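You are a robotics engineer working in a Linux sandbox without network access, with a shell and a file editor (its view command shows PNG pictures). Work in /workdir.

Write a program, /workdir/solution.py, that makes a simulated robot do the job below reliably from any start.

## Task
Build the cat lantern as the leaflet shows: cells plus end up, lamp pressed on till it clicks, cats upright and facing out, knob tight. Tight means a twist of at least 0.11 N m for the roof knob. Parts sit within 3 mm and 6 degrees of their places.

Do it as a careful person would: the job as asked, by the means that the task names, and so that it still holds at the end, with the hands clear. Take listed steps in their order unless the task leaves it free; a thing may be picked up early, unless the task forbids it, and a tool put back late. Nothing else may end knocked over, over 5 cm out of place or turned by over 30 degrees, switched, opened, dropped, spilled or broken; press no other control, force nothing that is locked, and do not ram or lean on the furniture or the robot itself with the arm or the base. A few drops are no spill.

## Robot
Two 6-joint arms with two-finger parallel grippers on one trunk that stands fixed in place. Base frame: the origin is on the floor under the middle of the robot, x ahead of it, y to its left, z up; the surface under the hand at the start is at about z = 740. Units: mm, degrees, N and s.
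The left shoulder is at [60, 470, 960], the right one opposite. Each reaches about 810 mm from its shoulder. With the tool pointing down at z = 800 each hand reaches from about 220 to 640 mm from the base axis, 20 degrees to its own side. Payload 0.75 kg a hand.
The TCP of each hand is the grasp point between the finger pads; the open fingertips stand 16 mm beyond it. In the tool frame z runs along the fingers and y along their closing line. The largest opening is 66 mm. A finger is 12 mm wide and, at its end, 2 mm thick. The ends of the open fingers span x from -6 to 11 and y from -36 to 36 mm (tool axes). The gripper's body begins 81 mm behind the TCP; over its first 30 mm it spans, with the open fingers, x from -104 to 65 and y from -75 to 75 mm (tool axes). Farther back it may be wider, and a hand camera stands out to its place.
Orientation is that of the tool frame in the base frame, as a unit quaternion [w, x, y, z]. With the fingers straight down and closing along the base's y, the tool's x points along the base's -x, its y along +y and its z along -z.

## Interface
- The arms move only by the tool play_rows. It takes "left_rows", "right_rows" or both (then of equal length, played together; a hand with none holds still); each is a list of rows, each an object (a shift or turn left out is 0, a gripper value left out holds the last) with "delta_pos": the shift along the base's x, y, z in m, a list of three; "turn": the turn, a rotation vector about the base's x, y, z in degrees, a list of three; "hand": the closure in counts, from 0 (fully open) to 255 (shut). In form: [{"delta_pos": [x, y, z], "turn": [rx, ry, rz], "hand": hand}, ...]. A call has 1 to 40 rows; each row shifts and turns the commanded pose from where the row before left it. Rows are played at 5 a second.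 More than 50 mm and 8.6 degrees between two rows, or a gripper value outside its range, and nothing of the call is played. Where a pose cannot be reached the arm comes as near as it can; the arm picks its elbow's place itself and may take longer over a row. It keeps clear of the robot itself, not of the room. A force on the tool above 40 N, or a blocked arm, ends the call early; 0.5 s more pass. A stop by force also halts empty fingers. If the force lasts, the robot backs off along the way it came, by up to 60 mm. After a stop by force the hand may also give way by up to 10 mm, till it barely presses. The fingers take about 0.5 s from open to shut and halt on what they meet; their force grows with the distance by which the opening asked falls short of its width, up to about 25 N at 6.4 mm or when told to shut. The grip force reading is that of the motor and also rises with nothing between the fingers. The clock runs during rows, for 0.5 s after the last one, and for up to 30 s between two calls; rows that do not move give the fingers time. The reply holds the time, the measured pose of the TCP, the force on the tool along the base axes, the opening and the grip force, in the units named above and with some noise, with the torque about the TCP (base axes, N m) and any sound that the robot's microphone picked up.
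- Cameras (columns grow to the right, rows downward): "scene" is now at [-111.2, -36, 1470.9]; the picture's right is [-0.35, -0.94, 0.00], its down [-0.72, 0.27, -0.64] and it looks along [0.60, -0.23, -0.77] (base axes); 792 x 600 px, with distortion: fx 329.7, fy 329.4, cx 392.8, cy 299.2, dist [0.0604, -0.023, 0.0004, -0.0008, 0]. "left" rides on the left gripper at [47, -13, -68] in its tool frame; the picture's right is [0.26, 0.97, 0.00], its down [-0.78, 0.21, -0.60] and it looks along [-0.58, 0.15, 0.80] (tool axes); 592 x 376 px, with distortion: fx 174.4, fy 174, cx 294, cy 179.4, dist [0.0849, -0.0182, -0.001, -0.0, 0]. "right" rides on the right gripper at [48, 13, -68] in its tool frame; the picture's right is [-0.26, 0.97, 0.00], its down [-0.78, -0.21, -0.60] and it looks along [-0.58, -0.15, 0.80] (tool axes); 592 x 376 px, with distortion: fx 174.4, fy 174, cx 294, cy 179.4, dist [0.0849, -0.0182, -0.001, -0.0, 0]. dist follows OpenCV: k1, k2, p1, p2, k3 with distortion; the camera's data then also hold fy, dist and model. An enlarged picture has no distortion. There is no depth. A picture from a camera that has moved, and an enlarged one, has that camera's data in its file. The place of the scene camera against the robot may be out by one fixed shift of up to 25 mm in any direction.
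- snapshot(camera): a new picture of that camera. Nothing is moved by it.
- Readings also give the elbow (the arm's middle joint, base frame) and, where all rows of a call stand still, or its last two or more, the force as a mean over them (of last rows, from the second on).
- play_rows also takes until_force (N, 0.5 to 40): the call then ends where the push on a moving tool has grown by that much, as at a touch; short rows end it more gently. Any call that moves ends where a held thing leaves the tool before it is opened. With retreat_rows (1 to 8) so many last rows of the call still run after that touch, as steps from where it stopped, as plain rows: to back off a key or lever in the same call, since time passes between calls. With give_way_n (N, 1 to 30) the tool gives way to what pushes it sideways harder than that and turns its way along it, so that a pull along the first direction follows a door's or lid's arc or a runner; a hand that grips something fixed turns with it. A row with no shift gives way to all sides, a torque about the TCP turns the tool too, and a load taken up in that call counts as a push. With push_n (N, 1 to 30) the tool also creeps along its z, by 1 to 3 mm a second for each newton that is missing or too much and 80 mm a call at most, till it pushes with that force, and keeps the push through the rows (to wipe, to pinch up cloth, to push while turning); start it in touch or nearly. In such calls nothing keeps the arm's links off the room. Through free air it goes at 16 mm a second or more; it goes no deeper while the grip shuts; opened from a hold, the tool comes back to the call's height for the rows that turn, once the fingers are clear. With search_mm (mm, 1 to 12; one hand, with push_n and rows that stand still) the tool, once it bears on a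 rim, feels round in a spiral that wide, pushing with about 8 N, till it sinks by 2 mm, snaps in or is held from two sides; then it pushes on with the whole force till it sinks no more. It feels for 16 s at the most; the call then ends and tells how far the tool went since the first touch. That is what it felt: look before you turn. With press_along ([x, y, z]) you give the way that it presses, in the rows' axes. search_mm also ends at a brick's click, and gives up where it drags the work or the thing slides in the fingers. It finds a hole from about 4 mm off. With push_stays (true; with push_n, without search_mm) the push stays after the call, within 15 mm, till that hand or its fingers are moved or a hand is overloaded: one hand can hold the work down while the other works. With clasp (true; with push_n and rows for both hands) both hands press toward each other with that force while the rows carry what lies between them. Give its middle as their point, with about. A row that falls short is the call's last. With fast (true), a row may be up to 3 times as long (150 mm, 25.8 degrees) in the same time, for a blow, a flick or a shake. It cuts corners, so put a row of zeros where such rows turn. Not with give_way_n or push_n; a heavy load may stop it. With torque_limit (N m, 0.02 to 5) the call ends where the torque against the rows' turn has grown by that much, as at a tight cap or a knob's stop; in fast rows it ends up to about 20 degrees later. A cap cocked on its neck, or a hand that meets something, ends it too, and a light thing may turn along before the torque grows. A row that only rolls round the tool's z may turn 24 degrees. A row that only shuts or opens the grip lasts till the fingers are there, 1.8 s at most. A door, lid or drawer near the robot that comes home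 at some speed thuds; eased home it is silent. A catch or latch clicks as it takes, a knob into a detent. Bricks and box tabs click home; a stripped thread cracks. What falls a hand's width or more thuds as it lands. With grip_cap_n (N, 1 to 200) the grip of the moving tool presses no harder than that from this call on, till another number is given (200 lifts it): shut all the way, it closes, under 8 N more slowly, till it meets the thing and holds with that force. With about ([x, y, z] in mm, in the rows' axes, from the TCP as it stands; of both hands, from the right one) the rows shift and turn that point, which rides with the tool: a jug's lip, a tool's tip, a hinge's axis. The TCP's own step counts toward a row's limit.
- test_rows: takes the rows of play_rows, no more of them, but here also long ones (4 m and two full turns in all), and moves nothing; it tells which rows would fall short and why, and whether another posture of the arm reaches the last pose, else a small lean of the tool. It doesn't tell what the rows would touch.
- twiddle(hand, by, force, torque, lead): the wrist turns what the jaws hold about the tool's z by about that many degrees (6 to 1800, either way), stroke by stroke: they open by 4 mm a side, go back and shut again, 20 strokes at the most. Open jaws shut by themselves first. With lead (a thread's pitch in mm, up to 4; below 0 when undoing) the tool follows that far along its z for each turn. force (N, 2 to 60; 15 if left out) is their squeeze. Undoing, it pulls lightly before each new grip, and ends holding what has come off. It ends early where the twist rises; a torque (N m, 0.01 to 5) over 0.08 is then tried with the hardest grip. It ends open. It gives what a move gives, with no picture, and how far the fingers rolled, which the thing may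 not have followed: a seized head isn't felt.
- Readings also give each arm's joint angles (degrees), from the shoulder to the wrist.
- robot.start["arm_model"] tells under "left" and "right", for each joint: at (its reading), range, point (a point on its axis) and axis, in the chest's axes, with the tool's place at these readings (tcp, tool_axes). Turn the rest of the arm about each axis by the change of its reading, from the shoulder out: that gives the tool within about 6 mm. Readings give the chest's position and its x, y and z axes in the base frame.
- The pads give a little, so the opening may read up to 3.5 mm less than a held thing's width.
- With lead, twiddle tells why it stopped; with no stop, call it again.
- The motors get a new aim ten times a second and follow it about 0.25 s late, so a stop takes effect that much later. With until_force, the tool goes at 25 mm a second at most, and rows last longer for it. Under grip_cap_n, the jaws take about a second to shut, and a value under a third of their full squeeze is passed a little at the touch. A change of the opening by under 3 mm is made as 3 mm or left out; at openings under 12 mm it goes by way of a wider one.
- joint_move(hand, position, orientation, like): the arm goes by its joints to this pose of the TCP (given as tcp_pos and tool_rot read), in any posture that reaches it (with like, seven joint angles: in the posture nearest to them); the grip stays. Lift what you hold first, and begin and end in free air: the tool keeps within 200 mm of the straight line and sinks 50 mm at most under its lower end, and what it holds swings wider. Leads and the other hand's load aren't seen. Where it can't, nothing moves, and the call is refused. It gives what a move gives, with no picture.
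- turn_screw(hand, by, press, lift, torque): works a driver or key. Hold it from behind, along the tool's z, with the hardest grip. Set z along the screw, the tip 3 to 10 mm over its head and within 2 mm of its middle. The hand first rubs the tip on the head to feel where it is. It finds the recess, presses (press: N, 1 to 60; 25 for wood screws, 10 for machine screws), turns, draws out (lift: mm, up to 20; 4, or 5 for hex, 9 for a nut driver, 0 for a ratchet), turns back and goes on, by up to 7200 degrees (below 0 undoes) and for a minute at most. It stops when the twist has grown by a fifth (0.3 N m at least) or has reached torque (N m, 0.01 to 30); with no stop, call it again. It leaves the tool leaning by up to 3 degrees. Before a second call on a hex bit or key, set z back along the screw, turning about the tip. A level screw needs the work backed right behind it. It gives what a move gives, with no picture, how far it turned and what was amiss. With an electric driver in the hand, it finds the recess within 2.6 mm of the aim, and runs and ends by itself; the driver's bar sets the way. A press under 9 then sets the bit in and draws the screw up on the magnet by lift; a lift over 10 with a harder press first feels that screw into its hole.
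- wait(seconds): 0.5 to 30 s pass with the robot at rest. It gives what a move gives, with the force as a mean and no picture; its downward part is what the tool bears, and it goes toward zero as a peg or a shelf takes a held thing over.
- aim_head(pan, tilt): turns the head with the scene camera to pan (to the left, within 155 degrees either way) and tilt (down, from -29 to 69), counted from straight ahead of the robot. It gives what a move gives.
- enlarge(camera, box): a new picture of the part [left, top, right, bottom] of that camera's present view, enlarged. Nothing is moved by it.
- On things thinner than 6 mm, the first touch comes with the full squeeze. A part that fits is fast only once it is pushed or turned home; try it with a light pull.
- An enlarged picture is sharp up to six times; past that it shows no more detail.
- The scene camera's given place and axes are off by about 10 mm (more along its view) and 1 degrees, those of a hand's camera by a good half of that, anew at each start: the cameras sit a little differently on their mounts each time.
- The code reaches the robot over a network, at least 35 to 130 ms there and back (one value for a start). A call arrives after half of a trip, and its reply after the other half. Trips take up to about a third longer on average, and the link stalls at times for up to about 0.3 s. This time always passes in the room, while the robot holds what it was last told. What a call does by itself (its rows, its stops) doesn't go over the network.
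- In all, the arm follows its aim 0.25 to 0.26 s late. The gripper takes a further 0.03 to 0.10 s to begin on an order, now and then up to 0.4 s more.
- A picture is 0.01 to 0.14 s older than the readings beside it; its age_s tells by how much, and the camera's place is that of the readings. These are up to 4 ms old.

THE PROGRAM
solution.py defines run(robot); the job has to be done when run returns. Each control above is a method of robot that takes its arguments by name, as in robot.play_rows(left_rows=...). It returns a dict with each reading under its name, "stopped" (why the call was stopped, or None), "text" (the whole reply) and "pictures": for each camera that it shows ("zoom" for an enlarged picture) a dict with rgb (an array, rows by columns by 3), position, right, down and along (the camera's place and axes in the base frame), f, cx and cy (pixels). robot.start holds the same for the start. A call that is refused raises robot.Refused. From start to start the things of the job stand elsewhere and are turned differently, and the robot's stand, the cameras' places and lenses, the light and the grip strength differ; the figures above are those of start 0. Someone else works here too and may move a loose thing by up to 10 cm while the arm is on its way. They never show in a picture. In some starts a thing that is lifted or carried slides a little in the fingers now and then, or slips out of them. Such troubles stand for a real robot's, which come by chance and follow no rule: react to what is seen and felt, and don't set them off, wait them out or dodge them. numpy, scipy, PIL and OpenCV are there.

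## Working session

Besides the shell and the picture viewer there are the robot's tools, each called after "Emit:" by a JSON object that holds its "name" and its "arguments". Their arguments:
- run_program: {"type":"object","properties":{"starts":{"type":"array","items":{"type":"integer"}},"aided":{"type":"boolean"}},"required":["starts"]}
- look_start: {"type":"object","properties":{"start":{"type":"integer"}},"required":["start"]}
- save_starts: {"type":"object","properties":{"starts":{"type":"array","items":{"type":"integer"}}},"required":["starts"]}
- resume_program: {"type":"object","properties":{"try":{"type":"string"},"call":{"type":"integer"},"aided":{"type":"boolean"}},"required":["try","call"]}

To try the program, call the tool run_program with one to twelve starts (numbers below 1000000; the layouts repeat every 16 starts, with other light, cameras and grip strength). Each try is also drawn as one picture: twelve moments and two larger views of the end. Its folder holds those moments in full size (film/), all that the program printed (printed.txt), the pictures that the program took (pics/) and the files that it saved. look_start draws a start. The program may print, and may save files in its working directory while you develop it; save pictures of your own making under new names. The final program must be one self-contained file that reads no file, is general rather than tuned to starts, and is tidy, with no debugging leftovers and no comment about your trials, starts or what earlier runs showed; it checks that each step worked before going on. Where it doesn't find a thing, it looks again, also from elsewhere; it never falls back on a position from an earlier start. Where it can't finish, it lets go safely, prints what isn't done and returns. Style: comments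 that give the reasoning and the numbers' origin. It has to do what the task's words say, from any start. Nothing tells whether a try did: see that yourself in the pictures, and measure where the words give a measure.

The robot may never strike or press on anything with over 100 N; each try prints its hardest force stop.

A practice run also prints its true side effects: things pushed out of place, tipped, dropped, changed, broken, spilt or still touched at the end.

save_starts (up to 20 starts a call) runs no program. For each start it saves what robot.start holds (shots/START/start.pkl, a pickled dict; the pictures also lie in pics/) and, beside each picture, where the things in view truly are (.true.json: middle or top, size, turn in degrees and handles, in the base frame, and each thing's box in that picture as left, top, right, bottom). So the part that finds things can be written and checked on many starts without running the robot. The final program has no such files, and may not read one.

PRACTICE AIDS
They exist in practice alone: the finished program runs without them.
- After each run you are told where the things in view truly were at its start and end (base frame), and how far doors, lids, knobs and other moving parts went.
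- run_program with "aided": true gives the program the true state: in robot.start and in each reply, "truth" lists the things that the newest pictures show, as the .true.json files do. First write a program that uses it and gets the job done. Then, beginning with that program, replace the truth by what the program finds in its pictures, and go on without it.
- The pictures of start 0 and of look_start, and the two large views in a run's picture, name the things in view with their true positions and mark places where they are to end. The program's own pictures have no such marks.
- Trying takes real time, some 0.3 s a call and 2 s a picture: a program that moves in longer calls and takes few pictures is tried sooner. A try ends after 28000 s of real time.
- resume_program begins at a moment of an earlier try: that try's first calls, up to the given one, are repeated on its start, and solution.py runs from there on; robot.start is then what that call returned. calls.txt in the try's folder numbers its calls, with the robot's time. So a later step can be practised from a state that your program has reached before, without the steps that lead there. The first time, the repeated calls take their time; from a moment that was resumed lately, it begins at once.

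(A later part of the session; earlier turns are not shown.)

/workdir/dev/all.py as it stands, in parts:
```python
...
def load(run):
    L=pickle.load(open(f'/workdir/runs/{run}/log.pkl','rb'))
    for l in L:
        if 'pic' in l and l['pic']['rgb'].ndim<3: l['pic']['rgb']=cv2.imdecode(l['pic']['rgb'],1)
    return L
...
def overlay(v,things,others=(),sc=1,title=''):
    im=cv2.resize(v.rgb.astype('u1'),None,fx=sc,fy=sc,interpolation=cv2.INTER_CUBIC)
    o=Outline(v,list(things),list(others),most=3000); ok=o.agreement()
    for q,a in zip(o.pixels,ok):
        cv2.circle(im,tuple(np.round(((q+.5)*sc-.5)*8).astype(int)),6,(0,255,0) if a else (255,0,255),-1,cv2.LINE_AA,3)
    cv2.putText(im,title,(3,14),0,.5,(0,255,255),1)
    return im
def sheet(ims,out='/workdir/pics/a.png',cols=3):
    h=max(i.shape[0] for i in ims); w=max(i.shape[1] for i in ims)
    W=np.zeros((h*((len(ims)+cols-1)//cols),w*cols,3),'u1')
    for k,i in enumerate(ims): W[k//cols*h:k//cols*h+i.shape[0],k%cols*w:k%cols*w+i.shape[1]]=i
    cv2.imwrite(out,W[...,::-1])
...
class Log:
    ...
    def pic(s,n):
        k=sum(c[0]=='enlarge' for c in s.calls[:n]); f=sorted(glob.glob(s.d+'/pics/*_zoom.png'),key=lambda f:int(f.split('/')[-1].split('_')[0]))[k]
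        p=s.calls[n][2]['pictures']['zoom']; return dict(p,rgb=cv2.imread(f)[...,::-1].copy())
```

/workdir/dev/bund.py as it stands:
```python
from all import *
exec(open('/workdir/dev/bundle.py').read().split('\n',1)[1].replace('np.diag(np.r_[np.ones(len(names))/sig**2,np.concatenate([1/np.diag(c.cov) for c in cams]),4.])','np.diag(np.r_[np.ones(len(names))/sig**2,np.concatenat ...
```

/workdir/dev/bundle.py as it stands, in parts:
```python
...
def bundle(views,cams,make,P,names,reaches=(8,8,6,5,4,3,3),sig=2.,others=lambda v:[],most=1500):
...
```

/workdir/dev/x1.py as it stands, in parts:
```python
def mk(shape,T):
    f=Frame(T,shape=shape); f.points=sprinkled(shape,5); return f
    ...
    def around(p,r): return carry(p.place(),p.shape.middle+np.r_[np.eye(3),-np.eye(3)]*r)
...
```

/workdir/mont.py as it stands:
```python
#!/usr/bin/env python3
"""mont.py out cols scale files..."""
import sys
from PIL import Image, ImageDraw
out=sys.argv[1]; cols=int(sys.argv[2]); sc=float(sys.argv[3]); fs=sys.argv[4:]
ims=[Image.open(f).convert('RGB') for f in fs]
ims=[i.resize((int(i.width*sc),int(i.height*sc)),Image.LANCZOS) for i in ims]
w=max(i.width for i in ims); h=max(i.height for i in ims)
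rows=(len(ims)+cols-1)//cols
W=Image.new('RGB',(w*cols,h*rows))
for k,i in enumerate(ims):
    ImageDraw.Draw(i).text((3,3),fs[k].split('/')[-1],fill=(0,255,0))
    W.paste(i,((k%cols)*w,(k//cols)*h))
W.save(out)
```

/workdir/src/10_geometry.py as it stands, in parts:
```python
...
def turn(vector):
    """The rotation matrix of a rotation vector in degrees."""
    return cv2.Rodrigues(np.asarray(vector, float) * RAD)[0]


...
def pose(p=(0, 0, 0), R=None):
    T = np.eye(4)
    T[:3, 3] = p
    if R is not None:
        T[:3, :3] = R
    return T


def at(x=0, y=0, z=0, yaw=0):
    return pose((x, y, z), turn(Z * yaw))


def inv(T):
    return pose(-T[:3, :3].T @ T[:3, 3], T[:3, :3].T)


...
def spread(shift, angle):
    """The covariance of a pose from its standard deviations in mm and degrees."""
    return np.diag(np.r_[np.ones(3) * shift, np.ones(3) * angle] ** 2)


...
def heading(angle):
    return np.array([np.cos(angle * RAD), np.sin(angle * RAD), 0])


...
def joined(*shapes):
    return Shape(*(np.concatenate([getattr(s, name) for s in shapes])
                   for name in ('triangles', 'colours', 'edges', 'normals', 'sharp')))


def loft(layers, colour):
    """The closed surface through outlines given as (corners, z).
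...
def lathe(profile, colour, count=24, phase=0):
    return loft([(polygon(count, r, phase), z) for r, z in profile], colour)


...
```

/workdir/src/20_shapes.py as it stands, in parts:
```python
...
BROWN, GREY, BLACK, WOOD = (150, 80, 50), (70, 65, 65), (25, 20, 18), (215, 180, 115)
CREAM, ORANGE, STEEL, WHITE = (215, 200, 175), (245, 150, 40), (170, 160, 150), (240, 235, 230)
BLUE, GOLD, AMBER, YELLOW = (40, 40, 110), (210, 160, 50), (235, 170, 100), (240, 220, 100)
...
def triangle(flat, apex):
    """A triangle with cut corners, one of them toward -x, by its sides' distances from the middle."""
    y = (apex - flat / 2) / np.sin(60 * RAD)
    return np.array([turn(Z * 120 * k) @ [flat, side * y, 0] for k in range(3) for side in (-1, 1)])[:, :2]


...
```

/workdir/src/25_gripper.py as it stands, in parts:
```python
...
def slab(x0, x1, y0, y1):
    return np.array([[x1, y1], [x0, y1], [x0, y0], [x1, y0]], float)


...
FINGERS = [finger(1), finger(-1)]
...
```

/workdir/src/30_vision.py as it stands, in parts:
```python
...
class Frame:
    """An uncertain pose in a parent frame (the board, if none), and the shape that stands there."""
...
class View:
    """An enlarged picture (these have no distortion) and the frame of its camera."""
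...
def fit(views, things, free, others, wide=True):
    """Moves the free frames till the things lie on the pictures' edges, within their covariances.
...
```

View /workdir/pics/a.png

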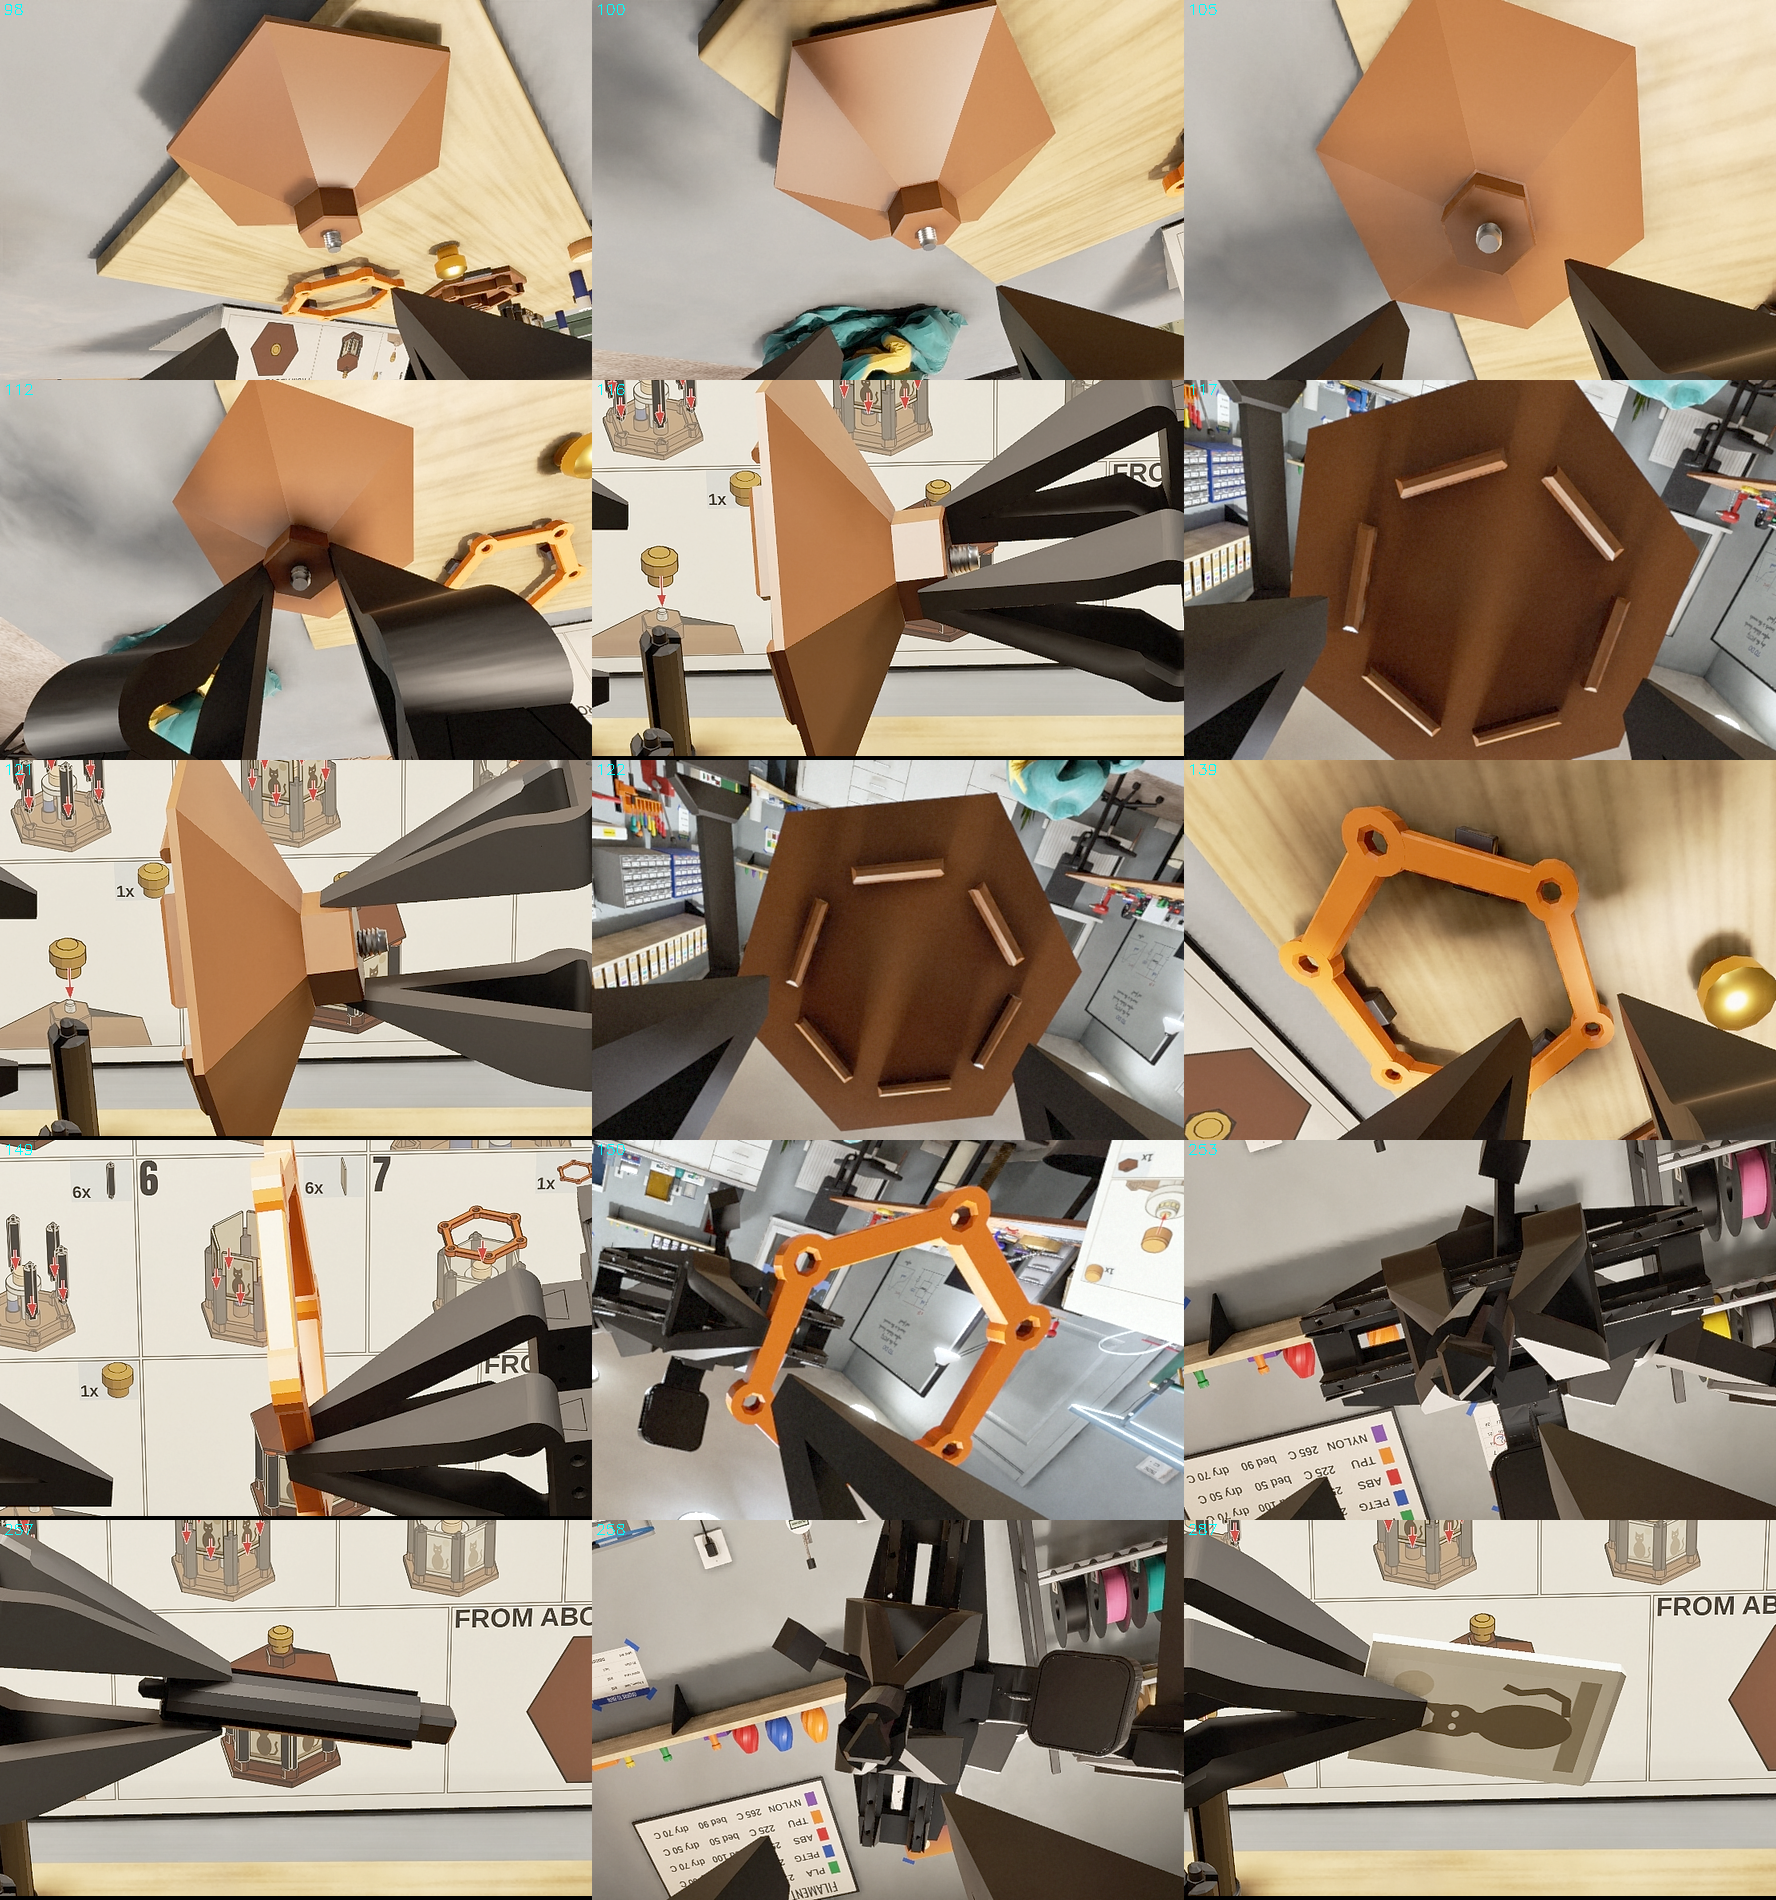

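```bash
cd /workdir/dev && cat > c1.py <<'E'
from bund import *
L=Log('007')
def m_knob(P): return joined(lathe([(P['h'],6),(P['h'],P['hc']),(P['h']+P['hc'],0),(P['n']-.8,0),(P['n'],.8),(P['n'],P['z1'])],GOLD,32),
   lathe([(P['n'],P['z1']),(P['R'],P['z2']),(P['R'],P['z3']),(P['r4'],P['z4'])],GOLD,12))
def m_dif(P): return lathe([(P['i'],P['zi']),(P['i'],P['c']),(P['i']+P['c'],0),(P['R'],0),(P['R'],P['z1']),(P['r1'],P['z1']),(P['r2'],P['z2'])],AMBER,32)
def m_lamp(P): return joined(lathe([(P['h'],8),(P['h'],P['c']),(P['h']+P['c'],0),(P['R']-.5,0),(P['R'],.5),(P['R'],P['z1']-.5),(P['R']-.5,P['z1']),(P['r'],P['z1']),(P['r'],P['z2']-.7),(P['r']-.7,P['z2'])],WHITE,32),
    lathe([(P['l'],P['z2']),(P['l'],P['z3']-.8),(P['l']-.8,P['z3'])],YELLOW,24))
def m_cell(P): return lathe([(P['R']-.8,0),(P['R'],.8),(P['R'],P['zw']),(P['R'],P['z1']-.8),(P['R']-.8,P['z1']),(P['n'],P['z1']),(P['n'],P['z2'])],[BLUE,BLUE,BLUE,WHITE,WHITE,WHITE,STEEL,STEEL],32)
def m_roof(P):
    rib=loft([(slab(P['ri'],P['ro']-P['rb'],-P['rl'],P['rl']),0),(slab(P['ri'],P['ro'],-P['rl'],P['rl']),P['rz']),(slab(P['ri'],P['ro'],-P['rl'],P['rl']),P['z0'])],BROWN).around(6)
    return joined(lathe([(P['R'],P['z0']),(P['R'],P['z1']),(P['b'],P['z2']),(P['b'],P['z3']-P['c']),(P['b']-P['c'],P['z3'])],BROWN,6,30),lathe([(P['s'],P['z3']),(P['s'],P['z4']-.8),(P['s']-.8,P['z4'])],STEEL,16),rib)
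def m_post(P): return joined(
    loft([(triangle(P['f']-P['c'],P['a']-P['c']),0),(triangle(P['f'],P['a']),P['c']),(triangle(P['f'],P['a']),P['z0'])],BLACK),
    loft([(rib(0),P['z0']),(rib(0),P['z1']-1),(rib(0.9),P['z1'])],BLACK).around(3),
    lathe([(3.8,P['z0']),(3.8,P['z1'])],BLACK,6,30),lathe([(2.95,P['z1']),(2.95,P['z2']-1.6),(1.35,P['z2'])],BLACK,12))
M=dict(knob=(m_knob,dict(h=4,hc=1,n=9,z1=9,R=13.5,z2=11,z3=20,r4=7,z4=24),14,0),
 dif=(m_dif,dict(i=10.5,zi=14,c=1.3,R=13.3,z1=14.5,r1=13,r2=11.8,z2=17),15,0),
 lamp=(m_lamp,dict(h=4,c=1,R=22.7,z1=8,r=10,z2=16,l=5,z3=18),13,1),
 cell=(m_cell,dict(R=7,zw=34,z1=49,n=2.6,z2=50),17,1),
 roof=(m_roof,dict(ri=37,ro=41,rb=1.5,rl=13,rz=2,z0=5,R=68,z1=8,b=15.6,z2=34,z3=47,c=.8,s=4,z4=56),16,0),
 post=(m_post,dict(f=3.7,a=5.7,c=1,z0=11.5,z1=84.2,z2=91),1,1))
name=sys.argv[1]; mk,P,idx,ai=M[name]
notes=[n for n in L.notes if n['tag'].startswith(name+'_')]
rest=Frame(notes[0]['parts'][idx],spread((3,3,.05),(.05,.05,10)))
held=None; views=[]; cams=[]
def body(n):
    return [Frame(T@at(y=w*wd/2),shape=s) for T,wd in zip(n['tools'],n['widths']) for s,w in zip(FINGERS,(1,-1))]
for n in notes:
    cam=L.calls[n['n']][1]['camera']; own=cam==['right','left'][ai]
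    v=View(L.pic(n['n']),Frame(n['cam'])); v.n=n['n']; v.others=body(n)
    if n['tag'][-4:] in('rest','_pre'): v.part=rest; v.camera.cov=spread(.5,.15)
    else:
        # express everything in the frame of the first held tool pose
        if held is None: T0=n['tools'][ai]; held=Frame(n['parts'][idx],spread(2,4))
        D=T0@inv(n['tools'][ai]); v.camera.T=D@v.camera.T
        for o in v.others: o.T=D@o.T
        v.part=held; v.camera.cov=spread(.15,.1) if own else spread(1.5,.4) if cam!='scene' else spread(3,.2)
        if cam=='scene' and 'held' in n['tag']: continue
    views.append(v)
if name=='lamp':
    for f in(rest,held):
        f.cov=spread(3,8)
        best=None; T=f.T; f.shape=mk(P)
        for ax in range(0,360,45):
            f.T=T@at(z=-2)@pose(R=turn(heading(ax)*28))
            vs=[v for v in views if v.part is f and v.size[0]<700]
            for v in vs: pass
            r=fit(vs,[f],[f],[]); r=fit(vs,[f],[f],[])
            if best is None or r[0]>best[0]: best=(r[0],f.T)
        f.T=best[1]; print(best[0],f.T[:3,2],f.T[:3,3])
for f in(rest,held):
    f.shape=mk(P)
    if name=='knob':
        vs=[v for v in views if v.part is f]; 
    for v in views:
        if v.part is f and f is held and v.camera.cov[0,0]>1:
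            r=fit([v],[f],[v.camera],v.others)
    vs=[v for v in views if v.part is f and v.camera.cov[0,0]<1]
def make(P):
    s=mk(P); d={id(f):Frame(np.eye(4),parent=f,shape=s) for f in(rest,held)}
    return lambda v:[d[id(v.part)]]
bundle(views,[rest,held]+[v.camera for v in views],make,P,list(P),reaches=(20,16,12,10,8,6,5,4,3,3),others=lambda v:v.others)
print('rest',rest.T[:3,3],rest.T[:3,2],'held in tool',(inv(T0)@held.T)[:3,3],(inv(T0)@held.T)[:3,2])
S=make(P); ims=[]
for v in views:
    im=overlay(v,S(v),v.others,title=str(v.n)) if v.size[0]<700 else None
    if im is None:
        im=overlay(v,S(v),v.others,sc=2 if name not in('roof','post') else 1); h,w=im.shape[:2]; im=im[h//2-188:h//2+188,w//2-296:w//2+296]
    ims.append(im)
sheet(ims,cols=4)
E
for n in knob; do python c1.py $n | tail -3; done
```

```text
reach 3 agree 0.679 bias 0.29
h=5.06(0.04) hc=-0.77(0.05) n=9.22(0.03) z1=9.62(0.06) R=13.62(0.03) z2=12.40(0.06) z3=22.60(0.06) r4=8.90(0.04) z4=26.50(0.07)
rest [ -35.63 -144.83   -0.02] [-0. -0.  1.] held in tool [ 5.47  0.09 24.1 ] [ 0. -0. -1.]
```

View /workdir/pics/a.png

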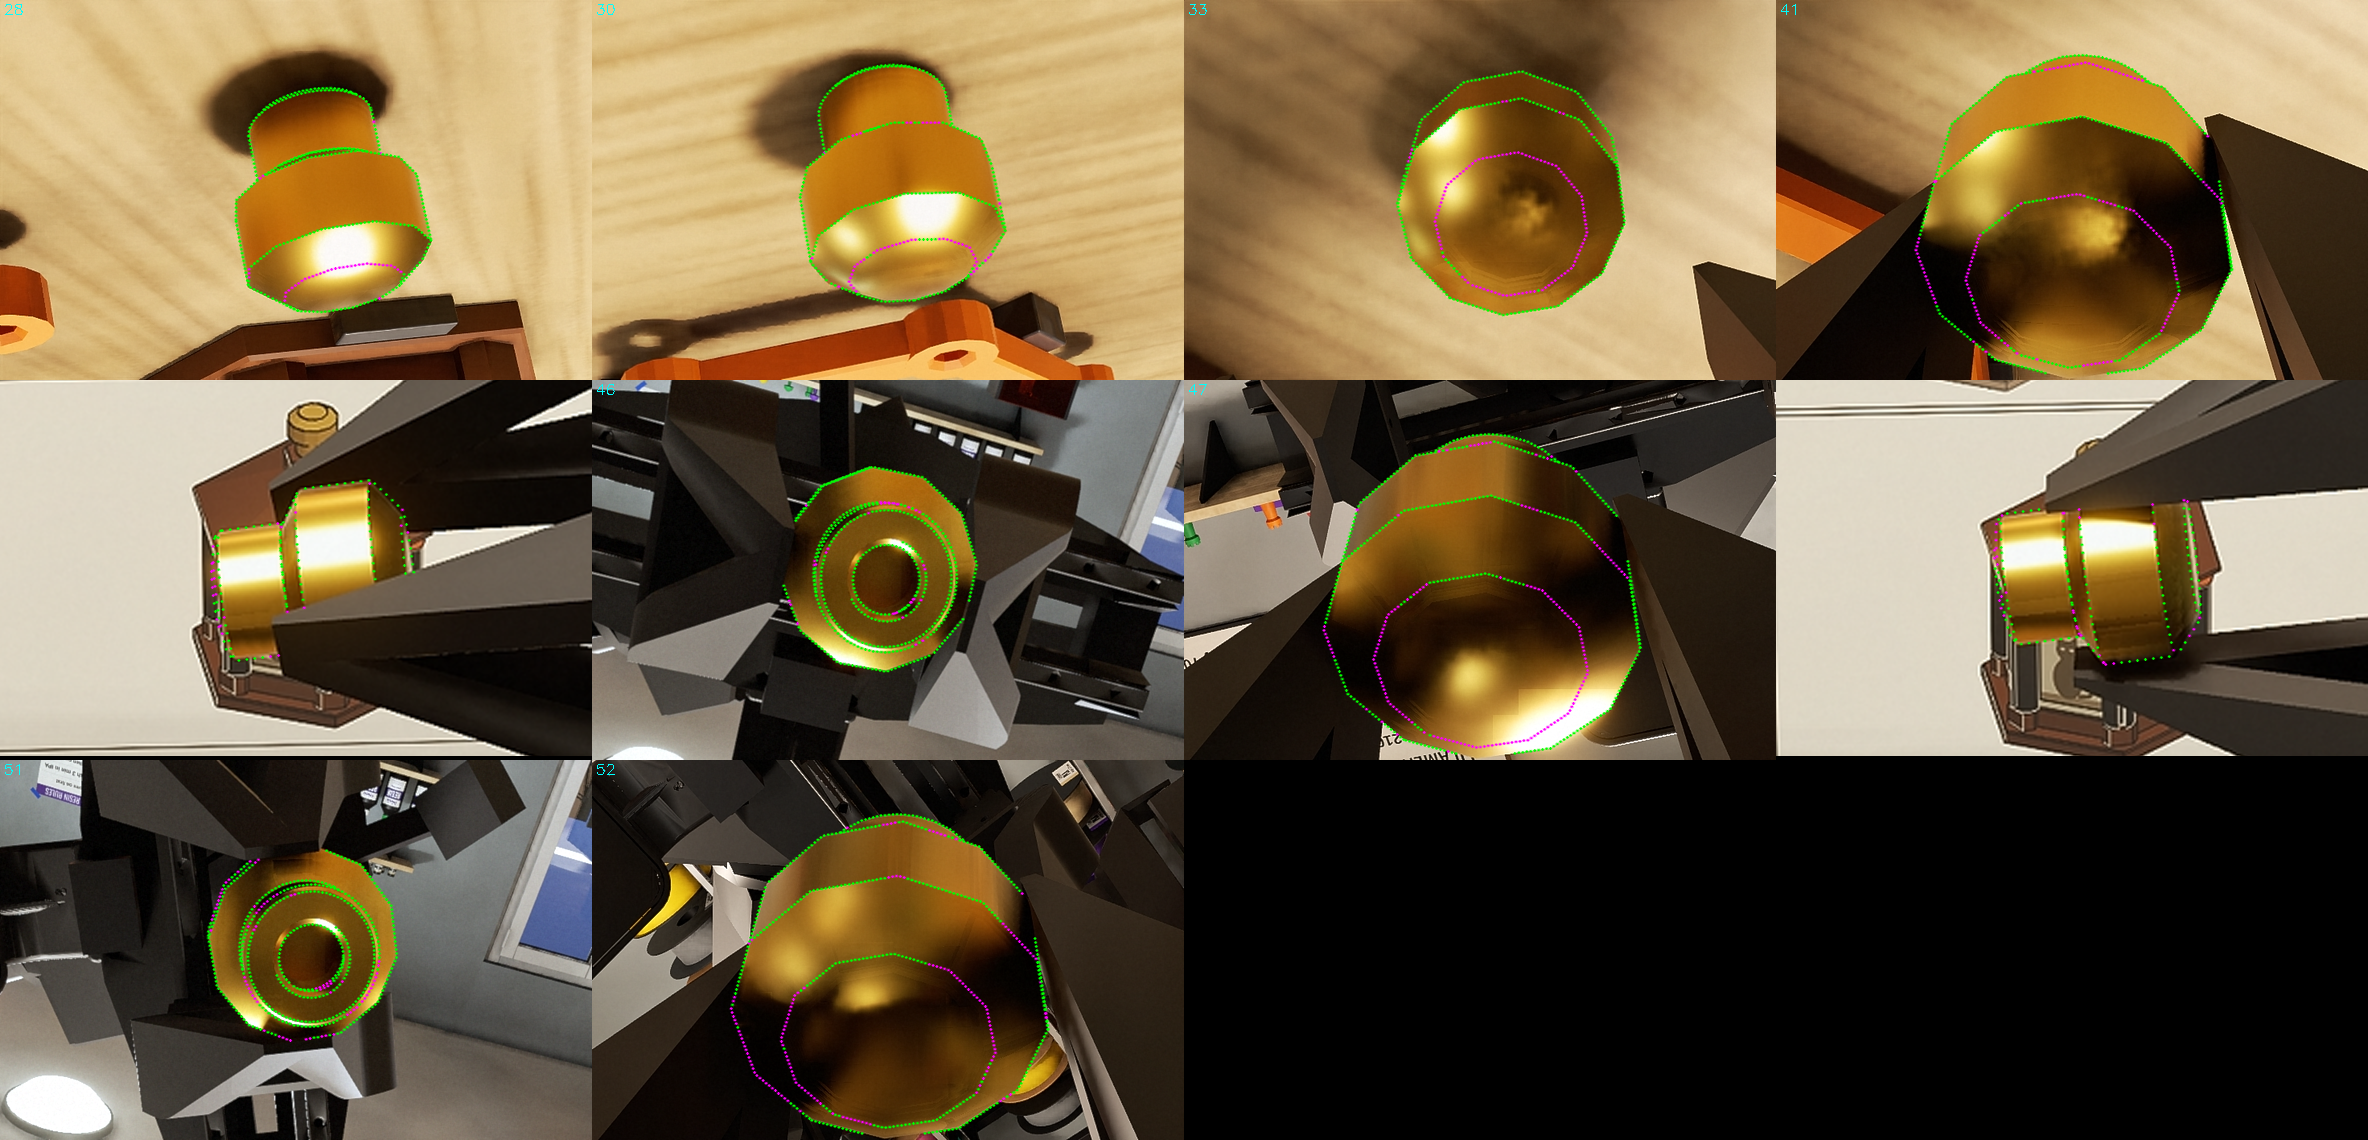

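```bash
cd /workdir/dev && for n in dif cell lamp roof post; do echo $n; python c1.py $n | tail -3; cp ../pics/a.png ../pics/f_$n.png; done; python ../mont.py ../pics/a.png 2 .45 ../pics/f_dif.png ../pics/f_cell.png ../pics/f_lamp.png ../pics/f_roof.png ../pics/f_post.png
```

```text
dif
reach 3 agree 0.791 bias -0.16
i=10.73(0.04) zi=0.06(0.27) c=3.15(0.04) R=13.89(0.04) z1=13.92(0.06) r1=13.89(0.04) r2=12.69(0.04) z2=16.67(0.07)
rest [-124.98  -17.21   -0.07] [-0. -0.  1.] held in tool [ 2.02 -0.29 22.87] [ 0.02  0.01 -1.  ]
cell
reach 3 agree 0.752 bias -0.28
R=7.15(0.02) zw=34.76(0.11) z1=50.29(0.12) n=2.71(0.03) z2=50.86(0.13)
rest [-103.16   91.04   -0.02] [0. 0. 1.] held in tool [ 2.32  0.09 48.55] [ 0.01  0.   -1.  ]
lamp
reach 3 agree 0.606 bias -0.40
h=4.61(0.05) c=1.17(0.05) R=24.84(0.08) z1=9.67(0.05) r=11.01(0.04) z2=19.16(0.10) l=5.41(0.03) z3=21.20(0.16)
rest [-133.19  343.51  -10.89] [-0.59 -0.    0.81] held in tool [-3.65  3.08 25.94] [ 0.51 -0.31 -0.8 ]
roof
reach 3 agree 0.773 bias -0.06
ri=38.56(0.07) ro=38.50(0.07) rb=0.01(0.05) rl=15.57(0.10) rz=0.01(0.05) z0=9.89(0.05) R=68.42(0.10) z1=9.90(0.05) b=16.09(0.04) z2=34.56(0.09) z3=47.68(0.09) c=0.05(0.05) s=3.74(0.05) z4=56.81(0.12)
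rest [ -54.1  -334.01   -0.  ] [-0.  0.  1.] held in tool [ 1.48 -0.37 55.86] [ 0.01  0.   -1.  ]
post
reach 3 agree 0.627 bias -0.17
f=3.94(0.04) a=5.93(0.06) c=0.01(0.06) z0=11.00(0.15) z1=83.36(0.22) z2=90.30(0.23)
rest [ -7.16 121.29   1.02] [ 0. -0.  1.] held in tool [ 3.   -0.14 81.62] [ 0.02  0.   -1.  ]
```

View /workdir/pics/a.png

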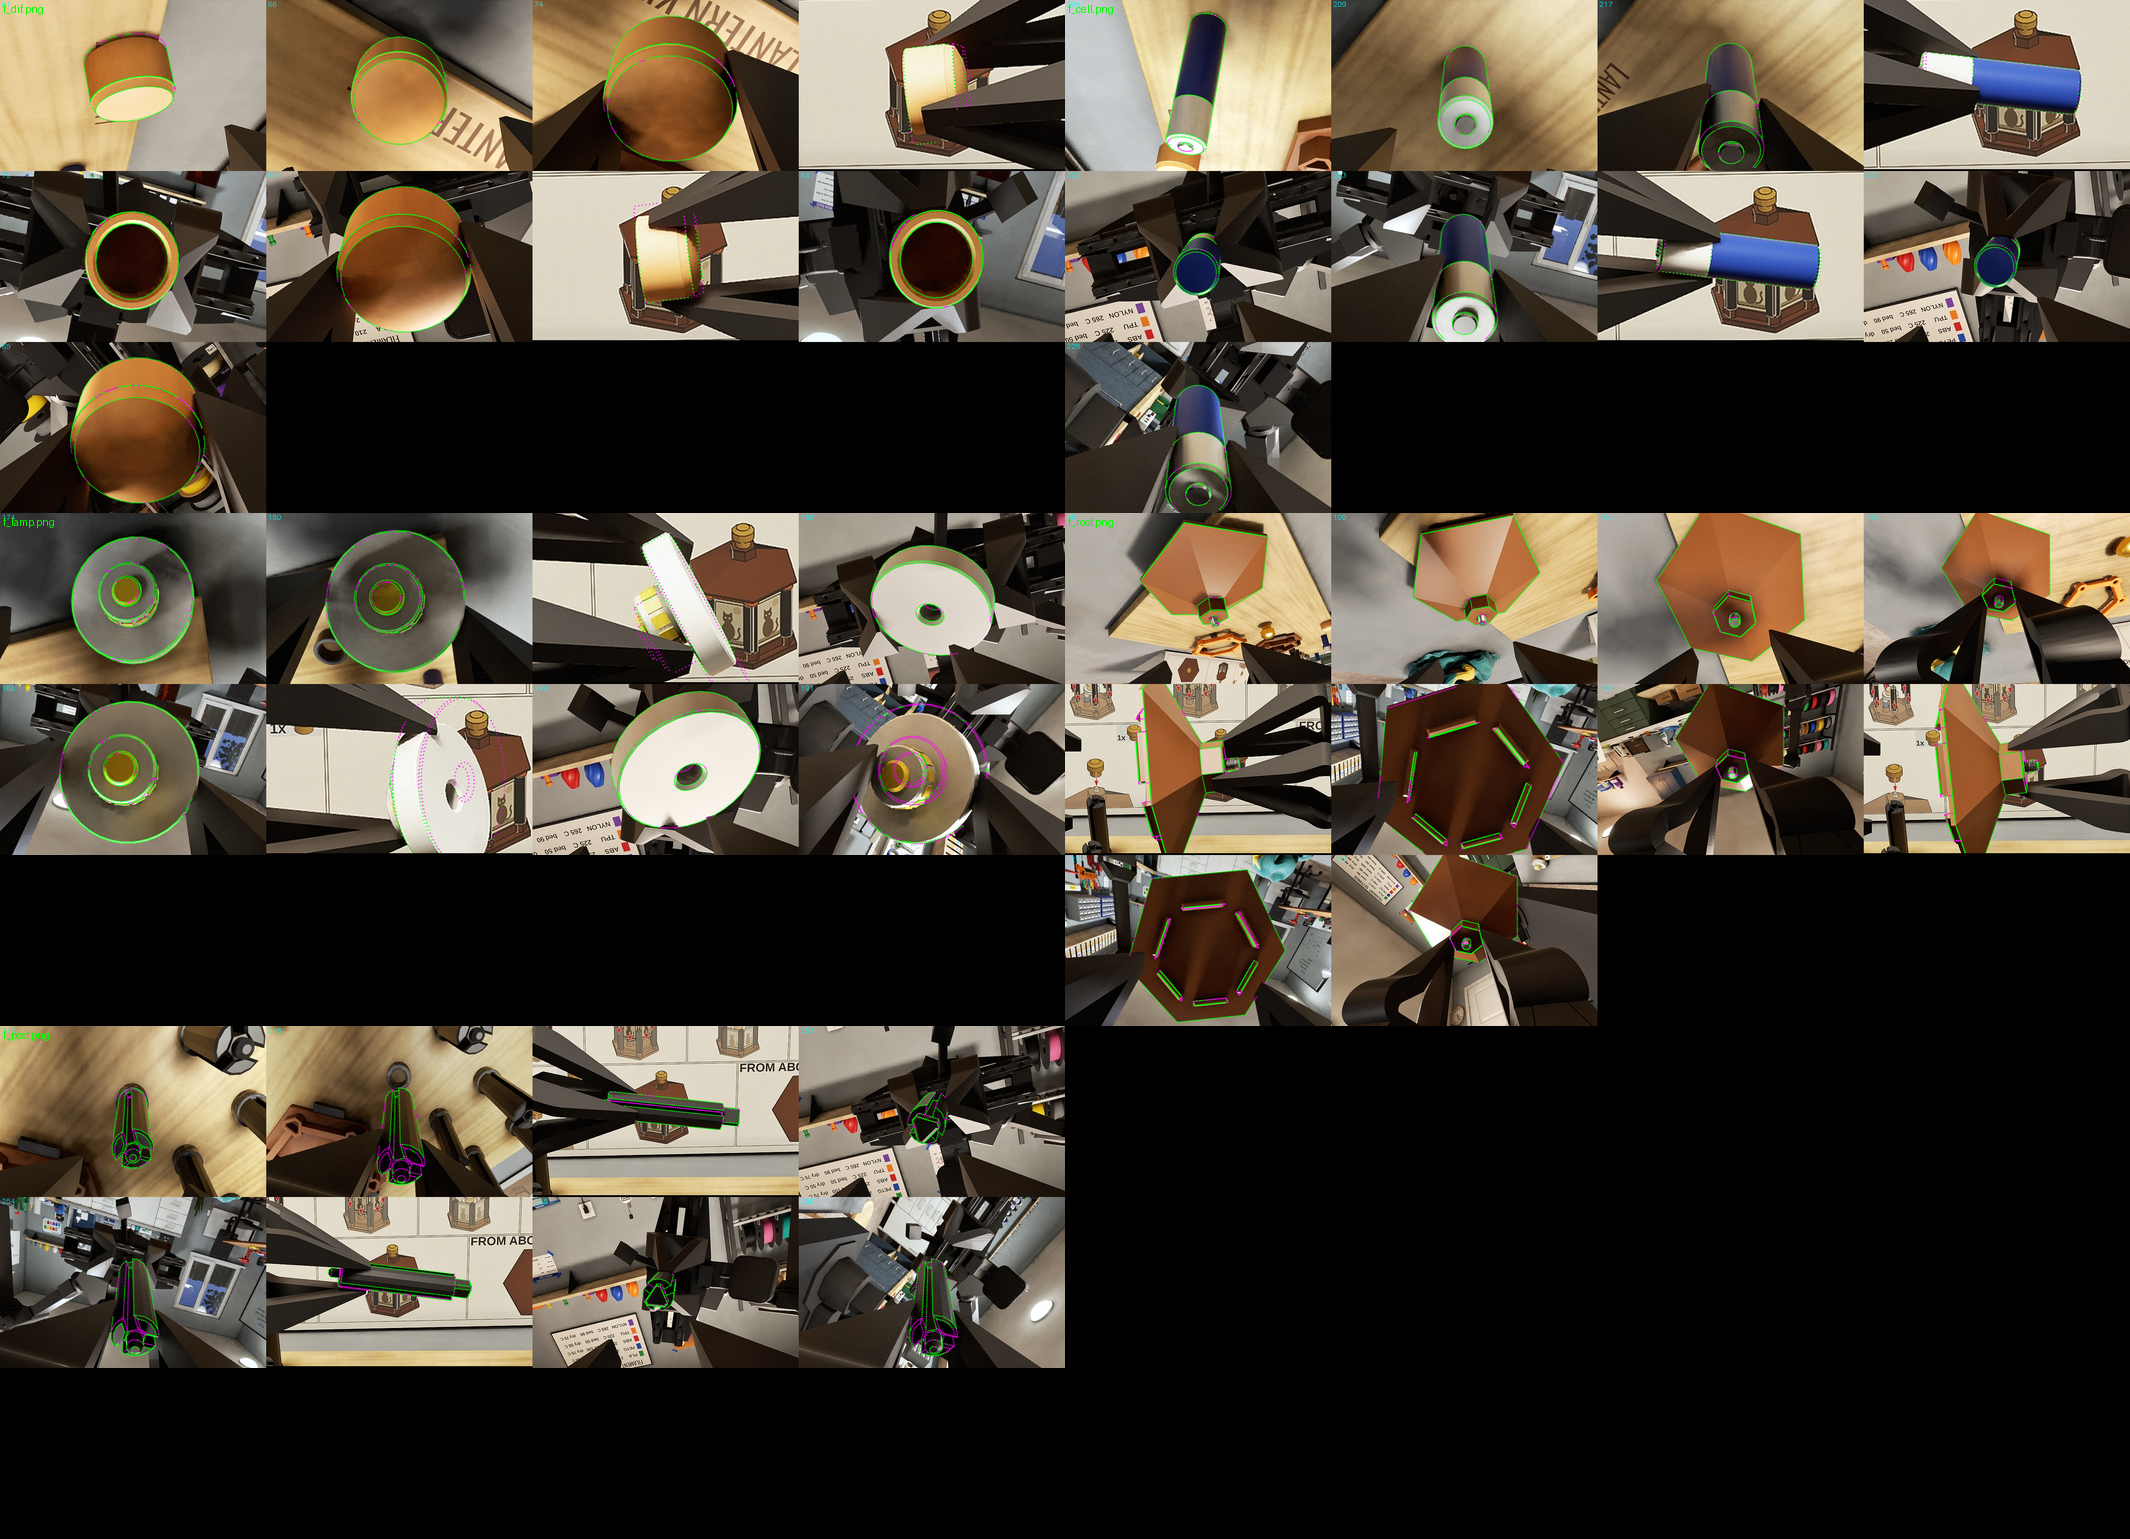

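```bash
cd /workdir && python - <<'E'
import json,glob,collections
seen=collections.defaultdict(list)
for f in sorted(glob.glob('shots/*/pics/*.true.json')):
    for t in json.load(open(f))['things']:
        k={a:b for a,b in t.items() if a not in('box','name')}
        e=(f.split('/')[1],json.dumps(k))
        if e not in seen[t['name']]: seen[t['name']].append(e)
for n,l in seen.items():
    print(n,len(l))
    for e in l[:(2 if n in('cat panel','corner post') else 16 if 'cell' not in n else 5)]: print('   ',e[0],e[1])
E
```

```text
alkaline cell 45
    0 {"centre": [262.0, 258.0, 779.0], "size": [14.0, 14.0, 50.0], "yaw": -111.0, "tilt": 0, "foot_top_z": [754.0, 804.0]}
    0 {"centre": [338.0, 227.0, 779.0], "size": [14.0, 14.0, 50.0], "yaw": -43.0, "tilt": 0, "foot_top_z": [754.0, 804.0]}
    0 {"centre": [411.0, 197.0, 779.0], "size": [14.0, 14.0, 50.0], "yaw": 80.0, "tilt": 0, "foot_top_z": [754.0, 804.0]}
    1 {"centre": [358.0, 266.0, 747.0], "size": [14.0, 14.0, 50.0], "yaw": 180.0, "tilt": 90, "foot_top_z": [739.0, 755.0]}
    1 {"centre": [434.0, 150.0, 779.0], "size": [14.0, 14.0, 50.0], "yaw": 111.0, "tilt": 0, "foot_top_z": [754.0, 804.0]}
lamp diffuser 16
    0 {"centre": [298.0, -52.0, 763.0], "size": [27.0, 27.0, 18.0], "yaw": -141.0, "tilt": 0, "foot_top_z": [754.0, 772.0]}
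    1 {"centre": [449.0, 289.0, 749.0], "size": [27.0, 27.0, 18.0], "yaw": -128.0, "tilt": 180, "foot_top_z": [740.0, 758.0]}
    10 {"centre": [265.0, -49.0, 763.0], "size": [27.0, 27.0, 18.0], "yaw": -47.0, "tilt": 0, "foot_top_z": [754.0, 772.0]}
    11 {"centre": [337.0, -38.0, 763.0], "size": [27.0, 27.0, 18.0], "yaw": -153.0, "tilt": 0, "foot_top_z": [754.0, 772.0]}
    12 {"centre": [414.0, -146.0, 763.0], "size": [27.0, 27.0, 18.0], "yaw": 18.0, "tilt": 0, "foot_top_z": [754.0, 772.0]}
    13 {"centre": [328.0, -186.0, 763.0], "size": [27.0, 27.0, 18.0], "yaw": 93.0, "tilt": 0, "foot_top_z": [754.0, 772.0]}
    14 {"centre": [370.0, -264.0, 763.0], "size": [27.0, 27.0, 18.0], "yaw": -176.0, "tilt": 0, "foot_top_z": [754.0, 772.0]}
    15 {"centre": [423.0, -149.0, 763.0], "size": [27.0, 27.0, 18.0], "yaw": 82.0, "tilt": 0, "foot_top_z": [754.0, 772.0]}
    2 {"centre": [434.0, 64.0, 763.0], "size": [27.0, 27.0, 18.0], "yaw": 21.0, "tilt": 0, "foot_top_z": [754.0, 772.0]}
    3 {"centre": [246.0, -121.0, 753.0], "size": [27.0, 27.0, 18.0], "yaw": 85.0, "tilt": 90, "foot_top_z": [734.0, 772.0]}
    4 {"centre": [389.0, 190.0, 763.0], "size": [27.0, 27.0, 18.0], "yaw": -104.0, "tilt": 0, "foot_top_z": [754.0, 772.0]}
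    5 {"centre": [345.0, -324.0, 763.0], "size": [27.0, 27.0, 18.0], "yaw": 51.0, "tilt": 0, "foot_top_z": [754.0, 772.0]}
    6 {"centre": [393.0, -78.0, 763.0], "size": [27.0, 27.0, 18.0], "yaw": 24.0, "tilt": 0, "foot_top_z": [754.0, 772.0]}
    7 {"centre": [348.0, -216.0, 763.0], "size": [27.0, 27.0, 18.0], "yaw": 142.0, "tilt": 0, "foot_top_z": [754.0, 772.0]}
    8 {"centre": [348.0, -275.0, 763.0], "size": [27.0, 27.0, 18.0], "yaw": -78.0, "tilt": 0, "foot_top_z": [754.0, 772.0]}
    9 {"centre": [342.0, -53.0, 763.0], "size": [27.0, 27.0, 18.0], "yaw": 144.0, "tilt": 0, "foot_top_z": [754.0, 772.0]}
corner post 96
    0 {"centre": [382.0, 92.0, 801.0], "size": [17.0, 17.0, 90.0], "yaw": -90.0, "tilt": 0, "foot_top_z": [755.0, 846.0]}
    0 {"centre": [382.0, 42.0, 801.0], "size": [17.0, 17.0, 90.0], "yaw": -90.0, "tilt": 0, "foot_top_z": [755.0, 846.0]}
cat panel 96
    0 {"centre": [383.0, 245.0, 789.0], "size": [46.0, 3.0, 71.0], "yaw": -90.0, "tilt": 2, "foot_top_z": [754.0, 825.0]}
    0 {"centre": [383.0, 165.0, 789.0], "size": [46.0, 3.0, 71.0], "yaw": -90.0, "tilt": 2, "foot_top_z": [754.0, 825.0]}
top frame 2
    11 {"centre": [506.0, -300.0, 767.0], "size": [126.0, 112.0, 8.0], "yaw": -90.0, "tilt": 0, "foot_top_z": [763.0, 771.0]}
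    4 {"centre": [556.0, -250.0, 767.0], "size": [126.0, 112.0, 8.0], "yaw": -90.0, "tilt": 0, "foot_top_z": [763.0, 771.0]}
lantern roof 1
    11 {"centre": [395.0, -466.0, 782.0], "size": [136.0, 118.0, 56.0], "yaw": -25.0, "tilt": 0, "foot_top_z": [754.0, 810.0]}
```

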